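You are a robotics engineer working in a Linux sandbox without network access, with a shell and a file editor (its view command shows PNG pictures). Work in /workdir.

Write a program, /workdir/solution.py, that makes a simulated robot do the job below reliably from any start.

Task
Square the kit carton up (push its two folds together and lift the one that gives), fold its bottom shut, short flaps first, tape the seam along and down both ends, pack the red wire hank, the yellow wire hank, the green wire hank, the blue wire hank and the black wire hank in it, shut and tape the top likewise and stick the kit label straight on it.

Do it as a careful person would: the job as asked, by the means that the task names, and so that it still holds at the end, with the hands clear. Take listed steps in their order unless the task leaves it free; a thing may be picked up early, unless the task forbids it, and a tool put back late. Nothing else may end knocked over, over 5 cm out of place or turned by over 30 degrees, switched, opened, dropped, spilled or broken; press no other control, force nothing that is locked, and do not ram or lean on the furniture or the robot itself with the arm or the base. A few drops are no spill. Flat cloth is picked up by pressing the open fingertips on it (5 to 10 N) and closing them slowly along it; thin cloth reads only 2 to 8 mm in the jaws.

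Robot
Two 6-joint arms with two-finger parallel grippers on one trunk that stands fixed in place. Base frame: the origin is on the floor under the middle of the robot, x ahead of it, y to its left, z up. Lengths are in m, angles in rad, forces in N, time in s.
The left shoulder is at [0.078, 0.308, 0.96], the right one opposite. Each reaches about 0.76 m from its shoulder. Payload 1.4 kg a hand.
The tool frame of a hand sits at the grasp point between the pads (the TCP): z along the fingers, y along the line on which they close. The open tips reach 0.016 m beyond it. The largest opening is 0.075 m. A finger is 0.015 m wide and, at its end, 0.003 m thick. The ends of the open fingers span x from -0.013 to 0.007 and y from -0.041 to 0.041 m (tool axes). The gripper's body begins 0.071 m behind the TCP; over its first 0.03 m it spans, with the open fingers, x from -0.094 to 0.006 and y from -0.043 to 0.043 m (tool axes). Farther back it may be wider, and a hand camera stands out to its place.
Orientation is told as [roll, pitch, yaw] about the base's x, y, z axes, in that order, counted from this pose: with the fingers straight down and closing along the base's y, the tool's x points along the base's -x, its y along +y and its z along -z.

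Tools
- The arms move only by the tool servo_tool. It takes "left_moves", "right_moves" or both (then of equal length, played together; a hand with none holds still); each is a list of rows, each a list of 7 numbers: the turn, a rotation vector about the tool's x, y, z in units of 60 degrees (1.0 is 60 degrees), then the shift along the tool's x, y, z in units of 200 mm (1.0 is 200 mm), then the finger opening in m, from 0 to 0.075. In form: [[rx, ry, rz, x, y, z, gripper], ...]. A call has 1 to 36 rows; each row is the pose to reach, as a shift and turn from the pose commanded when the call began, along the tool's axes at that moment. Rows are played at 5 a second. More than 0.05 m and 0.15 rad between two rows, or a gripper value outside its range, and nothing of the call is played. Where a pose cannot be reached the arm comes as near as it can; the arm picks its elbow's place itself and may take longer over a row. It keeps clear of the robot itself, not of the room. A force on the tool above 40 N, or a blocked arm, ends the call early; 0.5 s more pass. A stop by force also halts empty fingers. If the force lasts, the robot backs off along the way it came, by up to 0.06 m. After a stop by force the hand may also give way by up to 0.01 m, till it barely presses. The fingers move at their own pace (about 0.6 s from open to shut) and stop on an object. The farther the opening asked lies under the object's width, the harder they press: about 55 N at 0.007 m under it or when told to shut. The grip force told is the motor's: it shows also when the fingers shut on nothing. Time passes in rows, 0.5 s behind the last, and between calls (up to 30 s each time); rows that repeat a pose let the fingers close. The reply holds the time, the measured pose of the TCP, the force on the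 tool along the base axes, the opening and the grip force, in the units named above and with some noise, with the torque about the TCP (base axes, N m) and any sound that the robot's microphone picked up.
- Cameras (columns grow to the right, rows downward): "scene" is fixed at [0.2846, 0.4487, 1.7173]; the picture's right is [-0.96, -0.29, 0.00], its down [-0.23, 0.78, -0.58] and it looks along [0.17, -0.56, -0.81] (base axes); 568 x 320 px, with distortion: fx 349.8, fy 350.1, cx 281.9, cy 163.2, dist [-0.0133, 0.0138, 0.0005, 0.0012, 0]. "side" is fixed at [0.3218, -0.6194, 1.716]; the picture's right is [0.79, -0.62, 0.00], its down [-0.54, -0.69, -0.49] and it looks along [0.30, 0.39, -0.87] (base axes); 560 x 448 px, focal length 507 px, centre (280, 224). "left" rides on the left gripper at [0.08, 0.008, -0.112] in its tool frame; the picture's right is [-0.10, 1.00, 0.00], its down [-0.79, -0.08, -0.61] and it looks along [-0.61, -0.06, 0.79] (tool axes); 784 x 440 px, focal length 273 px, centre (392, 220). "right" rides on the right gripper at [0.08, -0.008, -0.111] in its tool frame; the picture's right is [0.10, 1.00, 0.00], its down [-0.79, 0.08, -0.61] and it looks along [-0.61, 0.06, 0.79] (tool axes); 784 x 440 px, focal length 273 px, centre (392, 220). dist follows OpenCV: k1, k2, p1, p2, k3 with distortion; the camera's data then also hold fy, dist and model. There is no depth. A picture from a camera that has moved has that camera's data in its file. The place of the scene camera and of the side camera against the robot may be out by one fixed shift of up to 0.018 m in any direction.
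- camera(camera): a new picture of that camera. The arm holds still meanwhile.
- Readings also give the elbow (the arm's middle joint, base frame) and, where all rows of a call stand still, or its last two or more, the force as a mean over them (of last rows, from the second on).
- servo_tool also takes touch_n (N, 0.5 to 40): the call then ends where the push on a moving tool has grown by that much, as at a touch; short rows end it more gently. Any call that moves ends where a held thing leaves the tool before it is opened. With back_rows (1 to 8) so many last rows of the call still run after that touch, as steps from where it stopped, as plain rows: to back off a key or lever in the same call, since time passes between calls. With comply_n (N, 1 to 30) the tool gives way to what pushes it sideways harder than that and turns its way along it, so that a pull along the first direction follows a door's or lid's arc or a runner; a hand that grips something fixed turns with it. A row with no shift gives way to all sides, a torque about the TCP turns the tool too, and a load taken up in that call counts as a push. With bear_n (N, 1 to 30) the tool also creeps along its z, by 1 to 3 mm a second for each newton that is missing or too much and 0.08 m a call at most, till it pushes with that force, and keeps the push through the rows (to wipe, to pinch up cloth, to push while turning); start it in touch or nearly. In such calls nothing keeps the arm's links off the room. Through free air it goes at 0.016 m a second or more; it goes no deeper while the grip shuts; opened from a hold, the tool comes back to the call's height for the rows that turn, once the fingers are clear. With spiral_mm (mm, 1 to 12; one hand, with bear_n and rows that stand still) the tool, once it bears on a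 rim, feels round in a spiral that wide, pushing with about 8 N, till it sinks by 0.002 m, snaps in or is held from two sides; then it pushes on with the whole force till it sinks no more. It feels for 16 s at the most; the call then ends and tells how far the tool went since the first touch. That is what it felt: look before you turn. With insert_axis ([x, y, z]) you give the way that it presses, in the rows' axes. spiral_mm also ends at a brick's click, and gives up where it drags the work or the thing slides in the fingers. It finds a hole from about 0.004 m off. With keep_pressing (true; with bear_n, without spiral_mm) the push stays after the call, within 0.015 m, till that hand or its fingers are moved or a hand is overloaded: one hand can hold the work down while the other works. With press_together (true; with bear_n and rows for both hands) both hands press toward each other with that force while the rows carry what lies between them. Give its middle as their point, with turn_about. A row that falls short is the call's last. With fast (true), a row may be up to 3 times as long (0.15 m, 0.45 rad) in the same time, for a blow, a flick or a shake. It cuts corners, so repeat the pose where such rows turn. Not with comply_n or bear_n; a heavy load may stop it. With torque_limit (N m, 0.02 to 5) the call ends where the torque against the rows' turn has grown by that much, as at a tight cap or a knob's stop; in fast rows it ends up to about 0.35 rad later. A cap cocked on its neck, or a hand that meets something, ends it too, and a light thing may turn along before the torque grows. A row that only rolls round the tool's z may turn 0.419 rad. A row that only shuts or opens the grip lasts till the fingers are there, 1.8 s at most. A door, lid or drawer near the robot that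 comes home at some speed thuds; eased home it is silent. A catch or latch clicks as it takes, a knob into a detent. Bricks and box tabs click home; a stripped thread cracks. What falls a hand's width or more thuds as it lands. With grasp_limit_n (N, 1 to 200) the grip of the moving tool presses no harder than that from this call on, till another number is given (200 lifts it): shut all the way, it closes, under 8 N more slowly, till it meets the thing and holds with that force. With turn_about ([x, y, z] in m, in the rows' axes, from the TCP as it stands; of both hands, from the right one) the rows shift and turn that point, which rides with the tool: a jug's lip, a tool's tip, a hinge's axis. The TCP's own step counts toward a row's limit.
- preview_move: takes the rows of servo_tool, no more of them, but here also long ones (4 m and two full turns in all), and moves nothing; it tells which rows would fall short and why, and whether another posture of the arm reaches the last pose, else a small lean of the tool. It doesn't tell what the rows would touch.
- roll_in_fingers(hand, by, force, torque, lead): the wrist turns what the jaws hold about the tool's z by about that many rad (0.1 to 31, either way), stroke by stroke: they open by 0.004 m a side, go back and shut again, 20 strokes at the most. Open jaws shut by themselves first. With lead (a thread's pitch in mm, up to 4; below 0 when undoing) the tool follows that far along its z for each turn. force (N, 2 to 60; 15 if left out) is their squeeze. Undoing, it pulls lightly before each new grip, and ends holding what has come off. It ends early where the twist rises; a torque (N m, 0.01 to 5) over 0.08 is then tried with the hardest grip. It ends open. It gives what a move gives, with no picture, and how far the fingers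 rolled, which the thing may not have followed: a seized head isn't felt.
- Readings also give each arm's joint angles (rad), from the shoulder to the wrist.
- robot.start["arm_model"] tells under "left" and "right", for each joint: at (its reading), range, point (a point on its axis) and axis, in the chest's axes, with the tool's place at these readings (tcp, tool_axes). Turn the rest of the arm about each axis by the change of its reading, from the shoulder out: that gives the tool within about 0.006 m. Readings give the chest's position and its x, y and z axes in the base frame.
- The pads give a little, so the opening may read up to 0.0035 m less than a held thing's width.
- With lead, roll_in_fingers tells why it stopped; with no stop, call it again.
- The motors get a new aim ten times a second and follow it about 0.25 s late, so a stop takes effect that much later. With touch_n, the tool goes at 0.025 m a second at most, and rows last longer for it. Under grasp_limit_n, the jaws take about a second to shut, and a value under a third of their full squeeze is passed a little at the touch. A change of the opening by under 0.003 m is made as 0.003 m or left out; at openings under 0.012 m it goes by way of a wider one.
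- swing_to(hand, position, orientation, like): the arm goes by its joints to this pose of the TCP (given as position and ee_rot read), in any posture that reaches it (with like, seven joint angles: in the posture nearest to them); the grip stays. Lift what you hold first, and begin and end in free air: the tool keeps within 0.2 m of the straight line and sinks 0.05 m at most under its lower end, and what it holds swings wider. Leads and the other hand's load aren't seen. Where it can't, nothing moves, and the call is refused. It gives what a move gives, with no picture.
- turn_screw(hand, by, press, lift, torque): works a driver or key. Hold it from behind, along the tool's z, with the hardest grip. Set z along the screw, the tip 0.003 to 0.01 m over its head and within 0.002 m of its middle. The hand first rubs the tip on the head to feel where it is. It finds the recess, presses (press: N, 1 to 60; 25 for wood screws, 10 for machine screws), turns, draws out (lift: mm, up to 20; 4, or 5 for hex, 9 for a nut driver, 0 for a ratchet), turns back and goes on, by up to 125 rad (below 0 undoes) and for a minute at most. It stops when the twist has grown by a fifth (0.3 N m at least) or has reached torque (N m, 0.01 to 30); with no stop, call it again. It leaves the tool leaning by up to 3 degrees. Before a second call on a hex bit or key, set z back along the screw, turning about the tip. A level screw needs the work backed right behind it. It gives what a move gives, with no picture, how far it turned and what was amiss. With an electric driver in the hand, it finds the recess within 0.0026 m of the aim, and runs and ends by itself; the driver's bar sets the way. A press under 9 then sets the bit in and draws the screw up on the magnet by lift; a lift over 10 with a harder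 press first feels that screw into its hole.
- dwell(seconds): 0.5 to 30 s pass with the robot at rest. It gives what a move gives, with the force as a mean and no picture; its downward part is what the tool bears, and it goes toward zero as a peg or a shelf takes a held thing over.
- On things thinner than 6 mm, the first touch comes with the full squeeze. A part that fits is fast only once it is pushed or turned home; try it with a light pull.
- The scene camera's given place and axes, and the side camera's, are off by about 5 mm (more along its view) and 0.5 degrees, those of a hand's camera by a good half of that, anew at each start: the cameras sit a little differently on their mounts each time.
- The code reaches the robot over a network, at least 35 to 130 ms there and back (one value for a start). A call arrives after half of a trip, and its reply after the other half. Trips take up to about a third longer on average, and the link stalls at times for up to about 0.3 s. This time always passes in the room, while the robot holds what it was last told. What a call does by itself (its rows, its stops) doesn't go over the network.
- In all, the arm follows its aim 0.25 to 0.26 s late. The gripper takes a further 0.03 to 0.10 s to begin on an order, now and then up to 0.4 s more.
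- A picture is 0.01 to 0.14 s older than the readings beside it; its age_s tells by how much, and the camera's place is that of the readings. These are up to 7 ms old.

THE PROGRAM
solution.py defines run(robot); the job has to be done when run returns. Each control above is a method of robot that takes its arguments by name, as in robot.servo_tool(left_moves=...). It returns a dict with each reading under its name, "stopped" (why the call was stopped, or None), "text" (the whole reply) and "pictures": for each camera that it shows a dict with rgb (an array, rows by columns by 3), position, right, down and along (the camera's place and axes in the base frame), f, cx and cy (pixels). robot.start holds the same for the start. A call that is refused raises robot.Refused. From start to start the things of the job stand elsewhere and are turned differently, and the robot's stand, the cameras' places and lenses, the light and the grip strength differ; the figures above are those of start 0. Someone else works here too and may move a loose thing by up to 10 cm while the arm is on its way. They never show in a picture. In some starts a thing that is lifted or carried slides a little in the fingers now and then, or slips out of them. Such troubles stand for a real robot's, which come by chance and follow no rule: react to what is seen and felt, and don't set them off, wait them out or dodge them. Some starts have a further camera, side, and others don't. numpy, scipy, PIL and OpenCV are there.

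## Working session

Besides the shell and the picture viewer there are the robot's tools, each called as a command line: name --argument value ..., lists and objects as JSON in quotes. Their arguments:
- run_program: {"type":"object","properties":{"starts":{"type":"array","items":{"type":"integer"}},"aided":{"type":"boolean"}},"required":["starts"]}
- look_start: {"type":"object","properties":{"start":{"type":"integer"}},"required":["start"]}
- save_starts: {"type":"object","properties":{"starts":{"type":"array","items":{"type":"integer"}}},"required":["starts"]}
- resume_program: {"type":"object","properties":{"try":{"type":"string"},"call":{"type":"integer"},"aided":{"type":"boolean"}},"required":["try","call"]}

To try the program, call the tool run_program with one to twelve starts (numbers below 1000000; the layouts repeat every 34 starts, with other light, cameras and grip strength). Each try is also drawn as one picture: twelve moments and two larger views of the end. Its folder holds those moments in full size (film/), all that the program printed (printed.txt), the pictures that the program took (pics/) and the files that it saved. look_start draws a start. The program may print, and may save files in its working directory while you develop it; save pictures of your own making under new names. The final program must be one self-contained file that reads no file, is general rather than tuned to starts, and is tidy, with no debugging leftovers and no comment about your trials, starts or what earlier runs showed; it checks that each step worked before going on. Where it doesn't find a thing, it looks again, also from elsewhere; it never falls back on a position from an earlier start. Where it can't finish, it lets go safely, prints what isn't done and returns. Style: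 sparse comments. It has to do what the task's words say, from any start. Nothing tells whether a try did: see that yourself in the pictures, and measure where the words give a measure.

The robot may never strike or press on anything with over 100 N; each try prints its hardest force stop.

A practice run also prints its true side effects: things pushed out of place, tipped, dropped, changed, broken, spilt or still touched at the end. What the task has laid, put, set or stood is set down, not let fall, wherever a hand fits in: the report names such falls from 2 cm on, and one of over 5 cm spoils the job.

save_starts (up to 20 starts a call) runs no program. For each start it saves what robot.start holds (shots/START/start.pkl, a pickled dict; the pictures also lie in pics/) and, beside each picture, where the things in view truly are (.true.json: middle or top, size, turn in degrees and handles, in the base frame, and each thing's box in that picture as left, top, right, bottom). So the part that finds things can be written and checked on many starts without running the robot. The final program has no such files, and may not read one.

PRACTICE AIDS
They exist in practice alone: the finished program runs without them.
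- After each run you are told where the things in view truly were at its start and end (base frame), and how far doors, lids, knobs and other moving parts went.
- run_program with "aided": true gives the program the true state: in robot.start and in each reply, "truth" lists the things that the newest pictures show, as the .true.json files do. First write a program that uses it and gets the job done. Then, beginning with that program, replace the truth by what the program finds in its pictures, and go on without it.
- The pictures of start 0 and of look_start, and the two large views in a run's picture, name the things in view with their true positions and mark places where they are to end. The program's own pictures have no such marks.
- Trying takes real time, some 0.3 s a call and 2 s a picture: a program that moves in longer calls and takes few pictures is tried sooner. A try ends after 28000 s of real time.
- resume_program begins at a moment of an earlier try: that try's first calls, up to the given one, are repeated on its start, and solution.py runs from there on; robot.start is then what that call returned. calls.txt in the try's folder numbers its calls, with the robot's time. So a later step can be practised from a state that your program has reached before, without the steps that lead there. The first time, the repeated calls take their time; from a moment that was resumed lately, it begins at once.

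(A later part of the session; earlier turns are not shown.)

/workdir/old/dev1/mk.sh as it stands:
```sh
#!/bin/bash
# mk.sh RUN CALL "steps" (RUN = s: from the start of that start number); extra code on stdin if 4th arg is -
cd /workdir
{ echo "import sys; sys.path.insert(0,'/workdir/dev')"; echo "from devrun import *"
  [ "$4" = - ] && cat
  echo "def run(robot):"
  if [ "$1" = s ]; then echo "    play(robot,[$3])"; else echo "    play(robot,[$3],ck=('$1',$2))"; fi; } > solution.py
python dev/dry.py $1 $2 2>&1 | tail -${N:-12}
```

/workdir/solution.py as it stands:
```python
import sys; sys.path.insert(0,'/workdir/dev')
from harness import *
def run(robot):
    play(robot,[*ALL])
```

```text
truly, at the start (base frame, m): kit carton middle [0.438, -0.191, 0.742], turned -7.0 degrees; wire hank middle [0.418, 0.115, 0.753], turned 180.0 degrees; kit carton inside top [0.433, -0.23, 0.813], turned -7.0 degrees; wire hank middle [0.366, 0.201, 0.753], turned -122.0 degrees; wire hank middle [0.463, 0.35, 0.753], turned -90.0 degrees; wire hank middle [0.526, 0.115, 0.753], turned 62.0 degrees; wire hank middle [0.504, 0.256, 0.753], turned 106.0 degrees; kit label middle [0.601, 0.268, 0.815], turned -115.0 degrees; kit carton left top flap middle [0.418, -0.11, 0.748], turned to 0.0 degrees (shut 90.0, open 0.0); kit carton left wall middle [0.408, -0.187, 0.748], turned to 2.0 degrees (shut 90.0, open 0.0); kit carton front top flap middle [0.449, -0.11, 0.742], turned to 0.0 degrees (shut 90.0, open 0.0); kit carton left bottom flap middle [0.398, -0.264, 0.748], turned to 0.0 degrees (shut 90.0, open 0.0); kit carton front bottom flap middle [0.427, -0.272, 0.742], turned to 0.0 degrees (shut 90.0, open 0.0); kit carton back top flap middle [0.587, -0.128, 0.751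], turned to 0.0 degrees (shut 90.0, open 0.0); kit carton back wall middle [0.577, -0.209, 0.751], turned to 178.0 degrees (shut 90.0, open 0.0); kit carton right top flap middle [0.617, -0.136, 0.744], turned to -0.0 degrees (shut 90.0, open 0.0)
truly, at the end (base frame, m): kit carton middle [0.438, -0.191, 0.742], turned -7.0 degrees; wire hank middle [0.418, 0.115, 0.753], turned 180.0 degrees; kit carton inside top [0.433, -0.23, 0.813], turned -7.0 degrees; wire hank middle [0.366, 0.201, 0.753], turned -122.0 degrees; wire hank middle [0.463, 0.35, 0.753], turned -90.0 degrees; wire hank middle [0.526, 0.115, 0.753], turned 62.0 degrees; wire hank middle [0.504, 0.256, 0.753], turned 106.0 degrees; kit label middle [0.601, 0.268, 0.815], turned -115.0 degrees; kit carton left bottom flap middle [0.398, -0.264, 0.748], turned to 0.0 degrees (shut 90.0, open 0.0); kit carton front bottom flap middle [0.427, -0.272, 0.742], turned to 0.0 degrees (shut 90.0, open 0.0); kit carton left wall middle [0.408, -0.187, 0.748], turned to 2.0 degrees (shut 90.0, open 0.0); kit carton left top flap middle [0.418, -0.11, 0.748], turned to 0.0 degrees (shut 90.0, open 0.0); kit carton front top flap middle [0.449, -0.11, 0.742], turned to 0.0 degrees (shut 90.0, open 0.0); red tape gun middle [0.51, -0.45, 0.769], turned -8.0 degrees; kit carton back bottom flap middle [0.566, -0.29, 0.751], turned to 0.0 degrees (shut 90.0, open 0.0); kit carton back wall middle [0.577, -0.209, 0.751], turned to 178.0 degrees (shut 90.0, open 0.0)
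truly, parts that move: kit carton left top flap turns from 90 (shut) to 0 (open) degrees: 0 at the start, 0 to 0 on the way, 0 at the end; kit carton left wall turns from 90 (shut) to 0 (open) degrees: 2 at the start, 2 to 2 on the way, 2 at the end; kit carton front top flap turns from 90 (shut) to 0 (open) degrees: 0 at the start, 0 to 0 on the way, 0 at the end; kit carton left bottom flap turns from 90 (shut) to 0 (open) degrees: 0 at the start, 0 to 0 on the way, 0 at the end; kit carton front bottom flap turns from 90 (shut) to 0 (open) degrees: 0 at the start, 0 to 0 on the way, 0 at the end; kit carton back top flap turns from 90 (shut) to 0 (open) degrees: 0 at the start, 0 to 0 on the way, 0 at the end; kit carton back wall turns from 90 (shut) to 0 (open) degrees: 178 at the start, 178 to 178 on the way, 178 at the end; kit carton right top flap turns from 90 (shut) to 0 (open) degrees: -0 at the start, -0 to -0 on the way, -0 at the end
FAILED AttributeError("'Carton' object has no attribute 'support'")

start 64: the program ran to its end; ended at 28 s after 18 calls; force stops 0; side effects: none; picture: runs/089_start64/film.png
truly, at the start (base frame, m): kit carton middle [0.42, -0.078, 0.742], turned -59.0 degrees; wire hank middle [0.267, 0.066, 0.753], turned -16.0 degrees; kit carton inside top [0.386, -0.098, 0.813], turned -59.0 degrees; wire hank middle [0.383, 0.238, 0.753], turned -114.0 degrees; wire hank middle [0.495, 0.249, 0.753], turned 168.0 degrees; wire hank middle [0.348, 0.146, 0.753], turned 165.0 degrees; wire hank middle [0.279, 0.309, 0.753], turned -165.0 degrees; kit label middle [0.549, 0.108, 0.815], turned -91.0 degrees; kit carton left bottom flap middle [0.338, -0.092, 0.748], turned to 0.0 degrees (shut 90.0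, open 0.0); kit carton front bottom flap middle [0.35, -0.119, 0.742], turned to 0.0 degrees (shut 90.0, open 0.0); kit carton left wall middle [0.404, -0.052, 0.748], turned to 2.0 degrees (shut 90.0, open 0.0); kit carton left top flap middle [0.471, -0.013, 0.748], turned to 0.0 degrees (shut 90.0, open 0.0); kit carton front top flap middle [0.49, -0.037, 0.742], turned to 0.0 degrees (shut 90.0, open 0.0); kit carton back bottom flap middle [0.421, -0.24, 0.751], turned to 0.0 degrees (shut 90.0, open 0.0); kit carton back wall middle [0.491, -0.198, 0.751], turned to 178.0 degrees (shut 90.0, open 0.0); label feeder middle [0.587, 0.108, 0.777], turned -91.0 degrees
truly, at the end (base frame, m): kit carton middle [0.42, -0.078, 0.742], turned -59.0 degrees; wire hank middle [0.267, 0.066, 0.753], turned -16.0 degrees; kit carton inside top [0.386, -0.098, 0.813], turned -59.0 degrees; wire hank middle [0.383, 0.238, 0.753], turned -114.0 degrees; wire hank middle [0.495, 0.249, 0.753], turned 168.0 degrees; wire hank middle [0.348, 0.146, 0.753], turned 165.0 degrees; wire hank middle [0.279, 0.309, 0.753], turned -165.0 degrees; kit label middle [0.549, 0.108, 0.815], turned -91.0 degrees; kit carton back bottom flap middle [0.421, -0.24, 0.751], turned to 0.0 degrees (shut 90.0, open 0.0); kit carton front bottom flap middle [0.35, -0.119, 0.742], turned to 0.0 degrees (shut 90.0, open 0.0); kit carton back wall middle [0.491, -0.198, 0.751], turned to 178.0 degrees (shut 90.0, open 0.0); kit carton left bottom flap middle [0.338, -0.092, 0.748], turned to 0.0 degrees (shut 90.0, open 0.0); kit carton right wall middle [0.506, -0.225, 0.744], turned to 2.0 degrees (shut 90.0, open 0.0); red tape gun middle [0.437, -0.55, 0.769], turned 24.0 degrees; kit carton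 left wall middle [0.404, -0.052, 0.748], turned to 2.0 degrees (shut 90.0, open 0.0); kit carton back top flap middle [0.561, -0.157, 0.751], turned to 0.0 degrees (shut 90.0, open 0.0)
truly, parts that move: kit carton left bottom flap turns from 90 (shut) to 0 (open) degrees: 0 at the start, 0 to 0 on the way, 0 at the end; kit carton front bottom flap turns from 90 (shut) to 0 (open) degrees: 0 at the start, 0 to 0 on the way, 0 at the end; kit carton left wall turns from 90 (shut) to 0 (open) degrees: 2 at the start, 2 to 2 on the way, 2 at the end; kit carton left top flap turns from 90 (shut) to 0 (open) degrees: 0 at the start, 0 to 0 on the way, 0 at the end; kit carton front top flap turns from 90 (shut) to 0 (open) degrees: 0 at the start, 0 to 0 on the way, 0 at the end; kit carton back bottom flap turns from 90 (shut) to 0 (open) degrees: 0 at the start, 0 to 0 on the way, 0 at the end; kit carton back wall turns from 90 (shut) to 0 (open) degrees: 178 at the start, 178 to 178 on the way, 178 at the end; kit carton right wall turns from 90 (shut) to 0 (open) degrees: 2 at the start, 2 to 2 on the way, 2 at the end
FAILED AttributeError("'Carton' object has no attribute 'support'")

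start 66: the program ran to its end; ended at 28 s after 18 calls; force stops 0; side effects: none; picture: runs/089_start66/film.png
truly, at the start (base frame, m): kit carton middle [0.408, -0.311, 0.742], turned -88.0 degrees; wire hank middle [0.41, -0.151, 0.753], turned -46.0 degrees; kit carton inside top [0.369, -0.312, 0.813], turned -88.0 degrees; wire hank middle [0.303, 0.204, 0.753], turned 100.0 degrees; wire hank middle [0.423, -0.019, 0.753], turned -132.0 degrees; wire hank middle [0.438, 0.121, 0.753], turned 69.0 degrees; wire hank middle [0.306, -0.08, 0.753], turned 99.0 degrees; kit label middle [0.581, -0.04, 0.815], turned -118.0 degrees; kit carton left bottom flap middle [0.33, -0.284, 0.748], turned to 0.0 degrees (shut 90.0, open 0.0); kit carton front bottom flap middle [0.327, -0.314, 0.742], turned to 0.0 degrees (shut 90.0, open 0.0); kit carton left wall middle [0.407, -0.281, 0.748], turned to 2.0 degrees (shut 90.0, open 0.0); kit carton left top flap middle [0.485, -0.278, 0.748], turned to 0.0 degrees (shut 90.0, open 0.0); kit carton back bottom flap middle [0.332, -0.454, 0.751], turned to 0.0 degrees (shut 90.0, open 0.0); kit carton front top flap middle [0.49, -0.308, 0.742], turned to 0.0 degrees (shut 90.0, open 0.0); kit carton back wall middle [0.414, -0.451, 0.751], turned to 178.0 degrees (shut 90.0, open 0.0); kit carton right bottom flap middle [0.338, -0.484, 0.744], turned to -0.0 degrees (shut 90.0, open 0.0)
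truly, at the end (base frame, m): kit carton middle [0.408, -0.311, 0.742], turned -88.0 degrees; wire hank middle [0.41, -0.151, 0.753], turned -46.0 degrees; kit carton inside top [0.369, -0.312, 0.813], turned -88.0 degrees; wire hank middle [0.303, 0.204, 0.753], turned 100.0 degrees; wire hank middle [0.423, -0.019, 0.753], turned -132.0 degrees; wire hank middle [0.438, 0.121, 0.753], turned 69.0 degrees; wire hank middle [0.306, -0.08, 0.753], turned 99.0 degrees; kit label middle [0.581, -0.04, 0.815], turned -118.0 degrees; kit carton left bottom flap middle [0.33, -0.284, 0.748], turned to 0.0 degrees (shut 90.0, open 0.0); kit carton front bottom flap middle [0.327, -0.314, 0.742], turned to 0.0 degrees (shut 90.0, open 0.0); kit carton left wall middle [0.407, -0.281, 0.748], turned to 2.0 degrees (shut 90.0, open 0.0); kit carton back bottom flap middle [0.332, -0.454, 0.751], turned to 0.0 degrees (shut 90.0, open 0.0); kit carton left top flap middle [0.485, -0.278, 0.748], turned to 0.0 degrees (shut 90.0, open 0.0); kit carton back wall middle [0.414, -0.451, 0.751], turned to 178.0 degrees (shut 90.0, open 0.0); kit carton right bottom flap middle [0.338, -0.484, 0.744], turned to -0.0 degrees (shut 90.0, open 0.0); kit carton front top flap middle [0.49, -0.308, 0.742], turned to 0.0 degrees (shut 90.0, open 0.0)
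truly, parts that move: kit carton left bottom flap turns from 90 (shut) to 0 (open) degrees: 0 at the start, 0 to 0 on the way, 0 at the end; kit carton front bottom flap turns from 90 (shut) to 0 (open) degrees: 0 at the start, 0 to 0 on the way, 0 at the end; kit carton left wall turns from 90 (shut) to 0 (open) degrees: 2 at the start, 2 to 2 on the way, 2 at the end; kit carton left top flap turns from 90 (shut) to 0 (open) degrees: 0 at the start, 0 to 0 on the way, 0 at the end; kit carton back bottom flap turns from 90 (shut) to 0 (open) degrees: 0 at the start, 0 to 0 on the way, 0 at the end; kit carton front top flap turns from 90 (shut) to 0 (open) degrees: 0 at the start, 0 to 0 on the way, 0 at the end; kit carton back wall turns from 90 (shut) to 0 (open) degrees: 178 at the start, 178 to 178 on the way, 178 at the end; kit carton right bottom flap turns from 90 (shut) to 0 (open) degrees: -0 at the start, -0 to -0 on the way, -0 at the end
FAILED AttributeError("'Carton' object has no attribute 'support'")
```

```bash
cd /workdir && ls && wc -l src/*.py && cat dev/mk.sh && ls dev
```

```text
dev
old
out
pics
runs
shots
solution.py
src
src_085
src_086
start0
  896 src/job.py
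  163 src/kin.py
  179 src/motion.py
  583 src/see.py
 1821 total
#!/bin/bash
# mk.sh RUN CALL "steps" [-]  (RUN = s: from the start); extra code on stdin if the last arg is -
cd /workdir
{ echo "import sys; sys.path.insert(0,'/workdir/dev')"; echo "from harness import *"
  [ "${@: -1}" = - ] && cat
  echo "def run(robot):"
  if [ "$1" = s ]; then echo "    play(robot,[$2])"; else echo "    play(robot,[$3],ck=('$1',$2))"; fi; } > solution.py
python -c "import solution" && python -m pyflakes src/job.py 2>/dev/null | grep -v "import \*\|may be undefined"; true
__pycache__
crop.py
dd.sh
dry.py
ed.py
geo.py
gunerr.py
harness.py
lay.py
lg.sh
mk.sh
off.py
ortho.py
rep.py
sheet.py
sum.py
t15.py
t16.py
t17.py
t18.py
t19.py
t20.py
t21.py
t22.py
t23.py
t24.py
t25.py
t26.py
t27.py
t28.py
t29.py
t30.py
t31.py
t32.py
t33.py
t34.py
t35.py
t36.py
t40.py
t41.py
t42.py
t43.py
t44.py
vis.py
world.py
```

```bash
cd /workdir && cat src/kin.py src/motion.py
```

```text
import cv2
import numpy as np
from scipy.spatial.transform import Rotation

X, Y, Z = np.eye(3)
LEVEL = X + Y
DOWN = np.diag([-1.0, 1.0, -1.0])
TABLE = 0.74
rad = np.radians


class Failed(Exception):
    pass


def vec(*a):
    return np.array(a, float)


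def norm(v):
    return float(np.linalg.norm(v))


def unit(v):
    return np.asarray(v, float) / (norm(v) + 1e-12)


def wrap(a, period=2 * np.pi):
    return (a + period / 2) % period - period / 2


def az(angle):
    return vec(np.cos(angle), np.sin(angle), 0)


def heading(v):
    return float(np.arctan2(v[1], v[0]))


def at_height(p, z):
    return vec(p[0], p[1], z)


def cross(a, b):
    return vec(a[1] * b[2] - a[2] * b[1], a[2] * b[0] - a[0] * b[2], a[0] * b[1] - a[1] * b[0])


def exp_rot(rv):
    return cv2.Rodrigues(np.asarray(rv, float))[0]


def log_rot(R):
    return Rotation.from_matrix(R).as_rotvec()


def turn(axis, angle):
    return exp_rot(unit(axis) * angle)


def from_rpy(rpy):
    return Rotation.from_euler('xyz', rpy).as_matrix() @ DOWN


def to_rpy(R):
    return Rotation.from_matrix(R @ DOWN).as_euler('xyz')


def tool_axes(z, y=None, x=None):
    z = unit(z)
    if y is None:
        y = cross(z, x)
    y = unit(y - z * np.dot(y, z))
    return np.column_stack([cross(y, z), y, z])


def leaning(toward, degrees):
    """Finger direction: down, tipped toward a level direction."""
    return toward * np.sin(rad(degrees)) - Z * np.cos(rad(degrees))


SIDES = {'left': 1, 'right': -1}
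UPPER, FORE, FORE_BEND, WRIST = 0.264, 0.25224, 0.24017, 0.074
WRIST_TO_TCP = vec(0.044, 0.0, 0.1663)
Q_LOW = vec(-2.58, -1.536, 0.035, -1.536, -1.536, -2.06)
Q_HIGH = vec(2.58, 2.059, 3.054, 1.536, 1.536, 2.06)
FLEX = vec(0, 0.027, 0, 0.055, 0.08, 0)


def levers(q):
    """The lever of the hand's weight about each joint."""
    pitch = q[1] + q[2] + q[3]
    wrist = (WRIST + 0.06 * np.cos(q[4])) * np.sin(pitch) + 0.012 * np.cos(pitch)
    elbow = wrist + FORE * np.sin(q[1] + q[2] - FORE_BEND)
    return vec(0, elbow + UPPER * np.sin(q[1]), elbow, wrist, 0.06 * np.sin(q[4]) * np.cos(pitch), 0)


class Arm:
    """Kinematics in the motors' angles: as read, or with errors (six joint offsets and a shift) as they truly are."""

    def __init__(self, side, errors=None):
        self.base, self.offset, self.flex = vec(0.06, 0.3 * SIDES[side], 0.96), np.zeros(6), 0
        if errors is not None:
            self.offset, self.flex = errors[:6] - 0.25 * FLEX * np.eye(6)[1], FLEX
            self.base = self.base + errors[6:] + errors[3] * vec(0.24, 0, -0.044) + errors[4] * 0.13 * Y

    def true(self, q):
        return q + self.offset + self.flex * levers(q)

    def chain(self, q):
        """Shoulder, elbow, two wrist points, the TCP and the tool's axes."""
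        q = self.true(q)
        out = az(q[0])
        pts = [self.base + 0.02 * out]
        pitch = q[1] + q[2] + q[3]
        for length, a in ((UPPER, q[1]), (FORE, q[1] + q[2] - FORE_BEND), (WRIST, pitch)):
            pts.append(pts[-1] + length * (np.sin(a) * out + np.cos(a) * Z))
        R = exp_rot(Z * q[0]) @ exp_rot(Y * pitch) @ exp_rot(X * q[4]) @ exp_rot(Z * q[5])
        return pts + [pts[-1] + R @ WRIST_TO_TCP], R

    def tcp(self, q):
        pts, R = self.chain(q)
        return pts[4], R

    def ik(self, p, R):
        """Joint angles and their least distance from a limit (below 0: out of reach)."""
        w = p - R @ WRIST_TO_TCP - self.base
        yaw = heading(w)
        M = exp_rot(-Z * yaw) @ R
        pitch = np.arctan2(M[0, 2], M[2, 2]) % (2 * np.pi)
        r = np.hypot(w[0], w[1]) - 0.02 - WRIST * np.sin(pitch)
        h = w[2] - WRIST * np.cos(pitch)
        d = np.hypot(r, h)
        bend = np.arccos(min(max((d * d - UPPER ** 2 - FORE ** 2) / (2 * UPPER * FORE), -1), 1))
        q1 = np.arctan2(r, h) - np.arctan2(FORE * np.sin(bend), UPPER + FORE * np.cos(bend))
        q2 = bend + FORE_BEND
        q = vec(yaw, q1, q2, wrap(pitch - q1 - q2), -np.arcsin(min(max(M[1, 2], -1), 1)),
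                np.arctan2(M[1, 0], M[1, 1])) - self.offset
        q -= self.flex * levers(q)
        return q, min((q - Q_LOW).min(), (Q_HIGH - q).min(), 8 * (UPPER + FORE - d))

    def outward(self, p):
        return unit((p - self.base) * LEVEL)

    def eased(self, p, R, most=0.45, spare=0.03):
        """R, pitched outward just as far as the arm needs to reach p."""
        across = cross(Z, self.outward(p))
        best, best_margin = R, self.ik(p, R)[1]
        for angle in np.arange(0.02, most, 0.02):
            if best_margin >= spare:
                break
            pitched = turn(across, -angle) @ R
            margin = self.ik(p, pitched)[1]
            if margin > best_margin + 0.005:
                best, best_margin = pitched, margin
        return best

    def jacobian(self, q):
        pts, R = self.chain(q)
        q = self.true(q)
        across = cross(Z, az(q[0]))
        axes = [Z, across, across, across, (R @ turn(Z, -q[5]))[:, 0], R[:, 2]]
        pivots = [self.base, *pts[:4], pts[3]]
        return np.array([[*cross(a, pts[4] - c), *a] for a, c in zip(axes, pivots)]).T
from kin import *

DRY_FRICTION = vec(0.006, -0.004, 0.019, 0.020, 0.0175, 0.017)
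LOAD_FRICTION = vec(0, 0.08, 0, 0.09, 0.07, 0)
BIAS = vec(0, -0.001, -0.004, 0, 0, 0)
STIFFNESS = vec(80, 80, 80, 10, 10, 10)
OPEN = 0.075


class Hand:
    """One arm: its goal (p, R, g), the joint command that makes up for friction and load, and the readings."""

    def __init__(self, side, reply):
        self.side, self.sign = side, SIDES[side]
        self.told, self.arm = Arm(side), Arm(side)
        self.g, self.weight = OPEN, None
        self.read(reply)
        self.resync()
        self.exact = True

    def read(self, reply):
        s = self.side
        self.q = self.told.ik(vec(*reply[s + '_position']), from_rpy(reply[s + '_ee_rot']))[0]
        self.pos, self.rot = self.arm.tcp(self.q)
        self.force = vec(*reply.get(s + '_mean force', reply[s + '_wrist_force']))
        self.opening = reply[s + '_opening']

    def resync(self):
        self.p, self.R = self.pos, self.rot
        self.goal, self.command = self.q.copy(), self.q.copy()
        self.slack, self.push = np.zeros((2, 6))
        self.exact = False

    def calibrate(self, errors):
        self.arm = Arm(self.side, errors)
        self.p, self.R = self.arm.tcp(self.goal)
        self.pos, self.rot = self.arm.tcp(self.q)

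    def friction(self, q):
        """How far each joint stays behind its command."""
        return DRY_FRICTION + LOAD_FRICTION * np.abs(levers(q)) * (1.2 if self.weight else 1)

    def sag(self, q, push=np.zeros(6)):
        """Joint offsets that carry what the hand holds and give a push at the TCP."""
        if self.weight:
            newtons, centre = self.weight
            push = push + np.r_[newtons * Z, cross(self.arm.tcp(q)[1] @ centre, newtons * Z)]
        return self.arm.jacobian(q).T @ push / STIFFNESS + BIAS


def blend(a, b, t):
    return a[0] + (b[0] - a[0]) * t, a[1] @ exp_rot(log_rot(a[1].T @ b[1]) * t), b[2], a[3] + (b[3] - a[3]) * t


def steps_between(a, b, step, swing):
    return max(norm(b[0] - a[0]) / step, norm(log_rot(a[1].T @ b[1])) / swing)


class Rig:
    def __init__(self, robot):
        self.robot = robot
        self.left, self.right = self.hands = Hand('left', robot.start), Hand('right', robot.start)
        self.heard = ''

    def call(self, name, **args):
        reply = getattr(self.robot, name)(**args)
        if 'left_position' in reply:
            self.left.read(reply)
            self.right.read(reply)
        self.heard += str(reply.get('heard', ''))
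        return reply

    def play(self, plans, **options):
        """plans: {hand: [(joint command, opening), ...]}. True if all of it was played."""
        rows = {h: [] for h in plans}
        last = {h: h.command for h in plans}
        for i in range(len(next(iter(plans.values())))):
            aim = {h: np.clip(plan[i][0], Q_LOW + 0.01, Q_HIGH - 0.01) for h, plan in plans.items()}
            n = int(max(steps_between(h.told.tcp(last[h]), h.told.tcp(aim[h]), 0.046, 0.14) for h in plans)) + 1
            for h in plans:
                rows[h] += [(last[h] + (aim[h] - last[h]) * (k + 1) / n, plans[h][i][1]) for k in range(n)]
            last = aim
        total = len(next(iter(rows.values())))
        size = int(np.ceil(total / np.ceil(total / 36)))
        for first in range(0, total, size):
            moves = {}
            for h in plans:
                p0, R0 = h.told.tcp(h.command)
                poses = [(*h.told.tcp(q), g) for q, g in rows[h][first:first + size]]
                moves[h.side + '_moves'] = [np.r_[log_rot(R0.T @ R) * 3 / np.pi, R0.T @ (p - p0) * 5, g].tolist()
                                            for p, R, g in poses]
            reply = self.call('servo_tool', **moves, **options)
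            for h in plans:
                h.command, h.g = rows[h][first:first + size][-1]
            if reply['stopped'] or 'out of reach' in reply['text']:
                for h in self.hands if reply['stopped'] else plans:
                    h.resync()
                    if not reply['stopped']:
                        self.swing(h, h.pos, h.rot)
                return False
        return True

    def move(self, paths, step=0.03, swing=0.12, hold=1, **options):
        """paths: {hand: [(p, R, g[, push]), ...]}, played together; None keeps a value."""
        poses = {h: [(h.p, h.R, h.g, h.push)] for h in paths}
        for i in range(max(map(len, paths.values()))):
            legs = {}
            for h, path in paths.items():
                a = poses[h][-1]
                b = path[i] if i < len(path) else a
                push = np.r_[b[3], np.zeros(6)][:6] if len(b) > 3 and b[3] is not None else np.zeros(6)
                legs[h] = a, (*(old if new is None else new for old, new in zip(a[:3], b)), push)
            n = max(1, int(np.ceil(max(steps_between(a, b, step, swing) for a, b in legs.values()) - 1e-6)))
            for h, (a, b) in legs.items():
                poses[h] += [blend(a, b, (k + 1) / n) for k in range(n)]
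        poses = {h: [(p, h.arm.eased(p, R), *rest) for p, R, *rest in v[1:]] for h, v in poses.items()}
        solved = {h: [h.arm.ik(*pose[:2]) for pose in v] for h, v in poses.items()}
        for h, v in solved.items():
            worst = int(np.argmin([margin for q, margin in v]))
            if v[worst][1] < -0.03:
                raise Failed(f'the {h.side} hand cannot reach {poses[h][worst][0].round(3)} {v[worst][0].round(2)}')
        plans = {h: [] for h in paths}
        for h, v in solved.items():
            for (q, margin), (p, R, g, push) in zip(v, poses[h]):
                friction = h.friction(q)
                h.slack = np.clip(h.slack + 6 * (q - h.goal), -friction, friction)
                h.goal, h.p, h.R, h.push = q, p, R, push
                plans[h].append((q + h.slack + h.sag(q, push), g))
            plans[h] += plans[h][-1:] * hold
        return self.play(plans, **options)

    def travel(self, paths, **options):
        """Like move, but by the joints from waypoint to waypoint, which keeps them within their ranges."""
        dense = {h: [] for h in paths}
        last = {h: (h.p, h.R) for h in paths}
        for i in range(max(map(len, paths.values()))):
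            legs = {}
            for h, path in paths.items():
                p, R, g = path[min(i, len(path) - 1)][:3]
                p, R = last[h][0] if p is None else p, last[h][1] if R is None else R
                legs[h] = h.arm.ik(*last[h])[0], h.arm.ik(p, h.arm.eased(p, R))[0], g
                last[h] = h.arm.tcp(legs[h][1])
            n = int(max(max(steps_between(h.arm.tcp(a), last[h], 0.034, 0.11), np.abs(b - a).max() / 0.2)
                        for h, (a, b, g) in legs.items())) + 1
            for h, (a, b, g) in legs.items():
                dense[h] += [(*h.arm.tcp(a + (b - a) * (k + 1) / n), g) for k in range(n)]
        return self.move(dense, step=0.045, swing=0.14, **options)

    def go(self, hand, p=None, R=None, g=None, push=None, **options):
        return self.move({hand: [(p, R, g, push)]}, **options)

    def settle(self, *hands, tol=0.003, tries=2):
        """In free air, correct the command till the readings meet the goal."""
        for h in hands:
            if not h.exact:
                self.swing(h, h.p, h.R)
        for _ in range(tries):
            plans = {}
            for h in hands:
                if steps_between((h.pos, h.rot), (h.p, h.R), tol, 8 * tol) > 1:
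                    miss, friction = h.goal - h.q, 0.9 * h.friction(h.goal)
                    lag = h.command - h.q - h.sag(h.goal)
                    h.slack = np.where(miss > 0.003, np.maximum(lag, friction),
                                       np.where(miss < -0.003, np.minimum(lag, -friction), h.slack))
                    plans[h] = [(h.goal + h.slack + h.sag(h.goal), h.g)] * 2
            if not plans:
                return
            self.play(plans)

    def swing(self, hand, p, R):
        q = hand.arm.ik(p, R)[0]
        position, axes = hand.told.tcp(q)
        try:
            reply = self.call('swing_to', hand=hand.side, position=position.tolist(), orientation=to_rpy(axes).tolist())
        except self.robot.Refused:
            return
        hand.resync()
        if not reply['stopped']:
            hand.p, hand.R, hand.goal, hand.command, hand.exact = p, R, q, q, True
```

```bash
cd /workdir && sed -n 1,330p src/see.py
```

```text
from copy import deepcopy as copy
from motion import *

LONG, WIDE, HIGH, FLAP, BOARD = 0.2, 0.14, 0.091, 0.071, 0.0036
HANK_Z, LABEL_Z = TABLE + 0.011, TABLE + 0.075
COLOURS = 'red', 'yellow', 'green', 'blue', 'black'
BACKLASH = 0.002
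HAND_SPREAD = np.r_[[0.0025] * 3, [0.005] * 3, rad([0.45, 0.5, 0.5, 3, 3, 3]), [0.003] * 3]
FIXED_SPREAD = np.repeat([0.009, 0.008], 3)
CELL = 0.005
GRID = np.stack(np.meshgrid(np.arange(0.1, 0.9, CELL), np.arange(-0.8, 0.45, CELL), [0], indexing='ij'), -1)[:, :, 0]
CORNERS = np.array([(a, b, c) for a in (-1, 1) for b in (-1, 1) for c in (-1, 1)])


def disc(r):
    return cv2.getStructuringElement(cv2.MORPH_ELLIPSE, (2 * r + 1, 2 * r + 1))


def morph(mask, how, r):
    return cv2.morphologyEx(mask.astype('u1'), how, disc(r)) > 0


def blur(a, sigma):
    return cv2.GaussianBlur(a.astype('f4'), (0, 0), sigma)


def fit(misses, x, scale, rounds=2):
    """Least squares that gives little weight to misses over scale; x counts in spreads from the guess."""
    for _ in range(rounds):
        r, step = misses(x), 0 * x
        J = np.column_stack([misses(x + 0.001 * e) - r for e in np.eye(len(x))]) * 1000
        for _ in range(6):
            weighed = J.T / (1 + ((r + J @ step) / scale) ** 2)
            step = -np.linalg.solve(weighed @ J + np.eye(len(x)), weighed @ r + x)
        x = x + step
    return x, np.abs(misses(x))


def mount(side):
    """Place and axes of a hand's camera in its tool frame."""
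    s = SIDES[side]
    return vec(0.0803, 0.0078 * s, -0.1113), tool_axes(vec(-0.6093, -0.0597 * s, 0.7906), x=vec(-0.0995 * s, 0.995, 0))


class View:
    """One picture: where its camera stood, and its pixels sorted by colour against the bare table's."""

    def __init__(self, name, picture, tint=None, lag=0):
        self.name = name
        self.told = vec(*picture['position']), np.array([picture[k] for k in ('right', 'down', 'along')], float).T
        self.at, self.axes = self.told
        if name in SIDES:
            place, axes = mount(name)
            R = self.axes @ axes.T
            self.q = Arm(name).ik(self.at - R @ place, R)[0] - lag
        self.f = vec(picture['f'], picture.get('fy', picture['f']))
        self.centre = vec(picture['cx'], picture['cy']) - 0.5
        self.dist = vec(*picture.get('dist', np.zeros(5)))
        self.size = vec(*picture['rgb'].shape[1::-1])
        rgb = blur(picture['rgb'], 0.8)
        logs = np.log(rgb + 4)
        pixels = np.dstack([logs[..., 0] - logs[..., 1], logs[..., 2] - logs[..., 1], rgb[..., 1]])
        self.tint = self.table_tint(pixels) if tint is None else tint
        r, b, v = pixels[..., 0] - self.tint[0], pixels[..., 1] - self.tint[1], pixels[..., 2] / self.tint[2]
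        self.bright, self.redness = v, r
        self.close = self.at[2] < TABLE + 0.25
        self.masks = m = {
            'red': (r > 0.45) & (b > -0.75 * r), 'yellow': (b < -0.55) & (r < -0.36 * b),
            'green': (r < -0.35) & (b < 0.1), 'blue': (b > 0.35) & (r < -0.15),
            'black': (v < (0.15 if self.close else 0.36)) & (np.hypot(r, b - 0.1) < 0.3),
            'tape': (b < -0.6) & (r > -0.3 * b) & (r < -b),
            'bare': (np.hypot(r, b) < 0.09) & (v > 0.4),
            'white': (np.hypot(r, b - 0.14) < 0.08) & (v > 0.7),
            'slate': (np.hypot(r + 0.14, b - 0.3) < 0.12) & (v > 0.2) & (v < 0.7)}
        m['card'] = (r > 0.1) & (r < 0.42) & (b < -0.1) & (b > -0.65) & (v > 0.1) | m['tape']

    def table_tint(self, pixels):
        uv = self.project(GRID[48:112, 60:230].reshape(-1, 3) + TABLE * Z)
        found = self.sample(pixels, uv[self.inside(uv)])
        found = found[found[:, 2] > 0.7 * np.percentile(found[:, 2], 90)]
        tint = found[np.argmax([(np.abs(found - c)[:, :2].max(1) < 0.03).sum() for c in found[::40]]) * 40]
        for _ in range(3):
            tint = np.median(found[np.abs(found - tint)[:, :2].max(1) < 0.06], 0)
        return tint

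    def place(self, fix):
        """fix: the camera's shift and turn on its mount, then its arm's errors."""
        if self.name in SIDES:
            p, R = Arm(self.name, fix[6:]).tcp(self.q)
            place, axes = mount(self.name)
            self.at, self.axes = p + R @ (place + fix[:3]), R @ exp_rot(fix[3:6]) @ axes
        else:
            self.at, self.axes = self.told[0] + fix[:3], exp_rot(fix[3:6]) @ self.told[1]
        return self

    def depth(self, points):
        return (points - self.at) @ self.axes[:, 2]

    def project(self, points):
        d = (points - self.at) @ self.axes
        xy = d[..., :2] / np.maximum(d[..., 2:], 0.005)
        if self.dist.any():
            k1, k2, p1, p2, k3 = self.dist
            x, y = xy[..., :1], xy[..., 1:]
            r = np.minimum(x * x + y * y, 2)
            xy = xy * (1 + k1 * r + k2 * r * r + k3 * r ** 3 + 2 * p1 * y + 2 * p2 * x) + r * (p2, p1)
        return xy * self.f + self.centre

    def on_level(self, uv, z):
        xy = (uv - self.centre) / self.f
        if self.dist.any():
            xy = cv2.undistortPoints(xy.reshape(1, 1, 2), np.eye(3), self.dist).ravel()
        ray = self.axes @ np.r_[xy, 1]
        return self.at + ray * (z - self.at[2]) / min(ray[2], -1e-3)

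    def inside(self, uv, margin=1):
        return ((uv >= margin) & (uv <= self.size - 1 - margin)).all(-1)

    def sample(self, image, uv):
        i = np.clip(np.round(uv), 0, self.size - 1).astype(int)
        return image[i[..., 1], i[..., 0]]

    def shows(self, mask, points):
        uv = self.project(points)
        return self.sample(self.masks[mask], uv) & self.inside(uv)

    def plain(self):
        """The cells of the table that look bare and even."""
        cells = GRID + TABLE * Z
        shade = self.sample(self.bright, self.project(cells))
        return morph(self.shows('bare', cells), cv2.MORPH_ERODE, 3) & (cv2.erode(shade, disc(3)) > 0.86 * cv2.dilate(shade, disc(3)))

    def hanks(self, colour, z=HANK_Z):
        """Pixel and place of each coil of that colour that lies free and in full view."""
        labels, stats, middles = cv2.connectedComponentsWithStats(morph(self.masks[colour], cv2.MORPH_CLOSE, 1).astype('u1'))[1:]
        patch = np.stack(np.meshgrid(*[np.linspace(-0.05, 0.05, 101)] * 2, [0]), -1)[:, :, 0]
        found = []
        for i in np.flatnonzero(stats[1:, 4] > 30) + 1:
            p = self.on_level(middles[i], z)
            ray = p - self.at
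            if not (0.1 < p[0] < 0.9 and -0.8 < p[1] < 0.6 and -ray[2] > 0.4 * norm(ray)
                    and 0.025 < stats[i, 2:4].max() * self.depth(p) / self.f[0] < 0.16):
                continue
            uv = self.project(p + patch)
            body = morph(self.sample(labels, uv) == i, cv2.MORPH_OPEN, 1)
            body = morph(morph(body, cv2.MORPH_CLOSE, 4), cv2.MORPH_OPEN, 3).astype('u1')
            if body.sum() < 400:
                continue
            body = cv2.fillConvexPoly(body, cv2.convexHull(cv2.findNonZero(body)), 1) > 0
            if not 1100 < body.sum() < 5000:
                continue
            ring = uv[morph(body, cv2.MORPH_DILATE, 9) & ~morph(body, cv2.MORPH_DILATE, 4)]
            lit = (self.sample(self.bright, ring) > (0.12 if self.close else 0.28)) & self.inside(ring)
            if lit.mean() > 0.8 if self.close else lit.mean() > 0.93 and self.sample(self.masks['bare'], ring).mean() > 0.5:
                p = p + patch[body].mean(0)
                found.append((self.project(p), p))
        return found


def brick(middle, half, axes=np.eye(3)):
    return middle + (CORNERS * half) @ axes


def block(centre, top, along=X, half=(0, 0), radius=0.0):
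    """What stands on the table, roughly: a box with rounded corners."""
    return vec(*centre[:2]), top, along[:2], vec(*half), radius


def clearance(points, blocks):
    """Each point's distance from the nearest block (below 0: within)."""
    def distance(d):
        return np.linalg.norm(np.maximum(d, 0), axis=-1) + np.minimum(d.max(-1), 0)
    least = np.ones(points.shape[:-1])
    for centre, top, along, half, radius in blocks:
        side = distance(np.abs((points[..., :2] - centre) @ np.array([along, (-along[1], along[0])]).T) - half) - radius
        least = np.minimum(least, distance(np.stack([side, points[..., 2] - top], -1)))
    return least


TRUNK = [block(vec(-0.135, 0), 0.86, X, (0.3, 1))] + [block(vec(0.06, 0.3 * side), 1.02, radius=0.056) for side in (1, -1)]


class Model:
    """Convex parts of one colour. state: x, y, heading, then what else of its shape is fitted."""
    colour, spread, least, most = 'card', (), 25, 0.22

    def __init__(self, *state):
        self.state = vec(*state)

    def parts(self, state):
        return [part @ turn(Z, -state[2]) + at_height(state, TABLE) for part in self.shape(state[3:])]

    @property
    def origin(self):
        return at_height(self.state, TABLE)

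    @property
    def axes(self):
        return turn(Z, self.state[2])

    def along(self, toward=X):
        """Its long axis, the way round that points toward that direction."""
        return self.axes[:, 0] * (1 if self.axes[:, 0] @ toward >= 0 else -1)

    def gap(self, other):
        """About how far its parts lie from the other's."""
        return norm(self.origin - other.origin) + 0.12 * abs(wrap(self.state[2] - other.state[2], np.pi))

    def masks(self, view):
        own = view.masks[self.colour]
        return own, ~own & (view.bright > 0.3)

    def outline(self, view, reach):
        """Points on the outline (as pairs of corners and a share), their normals, and that edge in the picture."""
        parts = self.parts(self.state)
        corners = np.vstack(parts)
        uv, first, hulls, marks = view.project(corners), 0, [], []
        for part in parts:
            a = first + cv2.convexHull(uv[first:first + len(part)].astype('f4'), returnPoints=False).ravel()
            b = np.roll(a, -1)
            first += len(part)
            if view.depth(part).min() > 0.02:
                length = np.hypot(*(uv[b] - uv[a]).T) + 1e-9
                normals = (uv[b] - uv[a])[:, ::-1] * (1, -1) / length[:, None]
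                hulls.append((normals, (normals * uv[a]).sum(1)))
                for i, j, n, count in zip(a, b, normals, np.minimum(np.round(length / 7), 14).astype(int)):
                    marks += [(i, j, (k + 0.5) / count, *n) for k in range(count)]
        marks = np.array(marks).reshape(-1, 5)
        uv, normals = view.project(between(corners, marks)), marks[:, 3:]
        seen = view.inside(uv, 3)
        for sides, offsets in hulls:
            seen &= ((uv + 0.3 * normals) @ sides.T > offsets).any(1)
        marks, uv = marks[seen], uv[seen]
        steps = np.arange(-reach - 2, reach + 3.6, 0.5)
        line = uv[:, None] + steps[:, None] * marks[:, None, 3:]
        own, behind = (view.sample(mask, line) & view.inside(line) for mask in self.masks(view))
        edge = own[:, :-11] & own[:, 2:-9] & own[:, 4:-7] & ~own[:, 5:-6] & behind[:, 9:-2] & behind[:, 11:]
        nearest = np.where(edge, np.abs(steps[4:-7]), 1e3).argmin(1)
        found = line[np.arange(len(line)), nearest + 4] + 0.25 * marks[:, 3:]
        return marks[edge.any(1)], found[edge.any(1)]

    def cover(self, views):
        """A function of the state: its own colour less the background within the outline, in shares of all seen."""
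        maps = []
        for view in views:
            own, behind = self.masks(view)
            maps.append(cv2.resize(own.astype('f4') - behind, None, fx=0.5, fy=0.5, interpolation=cv2.INTER_AREA))
        sizes = None

        def score(state):
            nonlocal sizes
            parts, sums = self.parts(state), []
            for view, values in zip(views, maps):
                canvas = np.zeros(values.shape, 'u1')
                for part in parts:
                    uv = np.clip(view.project(part) * 4 - 2, -3e4, 3e4).astype('i4')
                    cv2.fillConvexPoly(canvas, cv2.convexHull(uv), 1, cv2.LINE_8, 3)
                sums.append(cv2.mean(values, canvas)[0] * cv2.countNonZero(canvas))
            if sizes is None:
                sizes = vec(*[(v.f[0] / max(norm(self.origin - v.at), 0.3)) ** 2 / 4 for v in views])
            return float((sums / sizes).mean())
        return score

    def search(self, views, turns=(0,), step=0.03):
        """Slide and turn the model till it covers most of its colour."""
        score, results = self.cover(views), []
        moves = np.eye(3, len(self.state)) * vec(1, 1, 9)[:, None]

        def climb(state, sizes):
            best = score(state)
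            for size in sizes:
                for _ in range(6):
                    value, k = max((score(state + size * m), k) for k, m in enumerate([*moves, *-moves]))
                    if value <= best:
                        break
                    best, state = value, state + size * [*moves, *-moves][k]
            return best, state
        for angle in turns:
            results.append(climb(self.state + angle * moves[2] / 9, (step, step / 2)))
        self.score, self.state = climb(max(results, key=lambda r: r[0])[1], (step / 4, step / 8))
        return self

    def refine(self, views, reaches=(8, 4, 2)):
        """Fit the outline to the pictures' edges."""
        guess, spread = self.state, np.r_[0.03, 0.03, 0.2, self.spread]
        for reach in reaches:
            edges = [(view, *self.outline(view, reach)) for view in views]

            def misses(x):
                corners = np.vstack(self.parts(guess + x * spread))
                return np.concatenate([edge_misses(corners, *e) for e in edges]) / 2
            x, errors = fit(misses, (self.state - guess) / spread, 0.15 * reach + 0.2)
            self.state = guess + x * spread
        self.support = int((errors < 0.75).sum())
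        return self

    def misfit(self, views):
        """The shares of background within the outline and of its own colour just outside."""
        within, around = np.ones(2), np.ones(2)
        for view in views:
            canvas = np.zeros(view.bright.shape, 'u1')
            for part in self.parts(self.state):
                cv2.fillConvexPoly(canvas, cv2.convexHull(np.clip(view.project(part).round(), -3e4, 3e4).astype('i4')), 1)
            own, behind = self.masks(view)
            inner = morph(canvas, cv2.MORPH_ERODE, 2)
            ring = morph(canvas, cv2.MORPH_DILATE, 6) & ~morph(canvas, cv2.MORPH_DILATE, 2)
            within += behind[inner].sum(), own[inner].sum()
            around += own[ring].sum(), behind[ring].sum()
        return within[0] / within.sum(), around[0] / around.sum()


def between(corners, marks):
    a, b = corners[marks[:, 0].astype(int)], corners[marks[:, 1].astype(int)]
    return a + (b - a) * marks[:, 2:3]


def edge_misses(corners, view, marks, found):
    return ((view.project(between(corners, marks)) - found) * marks[:, 3:]).sum(1)


class Carton(Model):
    """Beyond its pose, the state holds the angle at the folds and those of the short and long flaps that point up."""
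    RESTS = {'lying': np.eye(3), 'inverted': turn(X, -np.pi / 2), 'upright': turn(X, np.pi / 2), 'on end': turn(Y, np.pi / 2)}

    def __init__(self, rest, middle, angle, walls=90, short=0, long=0, sealed=False, give=(8, 8, 8)):
        super().__init__(*middle[:2], angle, *rad([walls, short, long, short, long]))
        self.rest, self.sealed, self.spread = rest, sealed, rad([*give, *give[1:]])

    def shape(self, angles):
        walls = X * np.cos(angles[0]) + Z * np.sin(angles[0])
```

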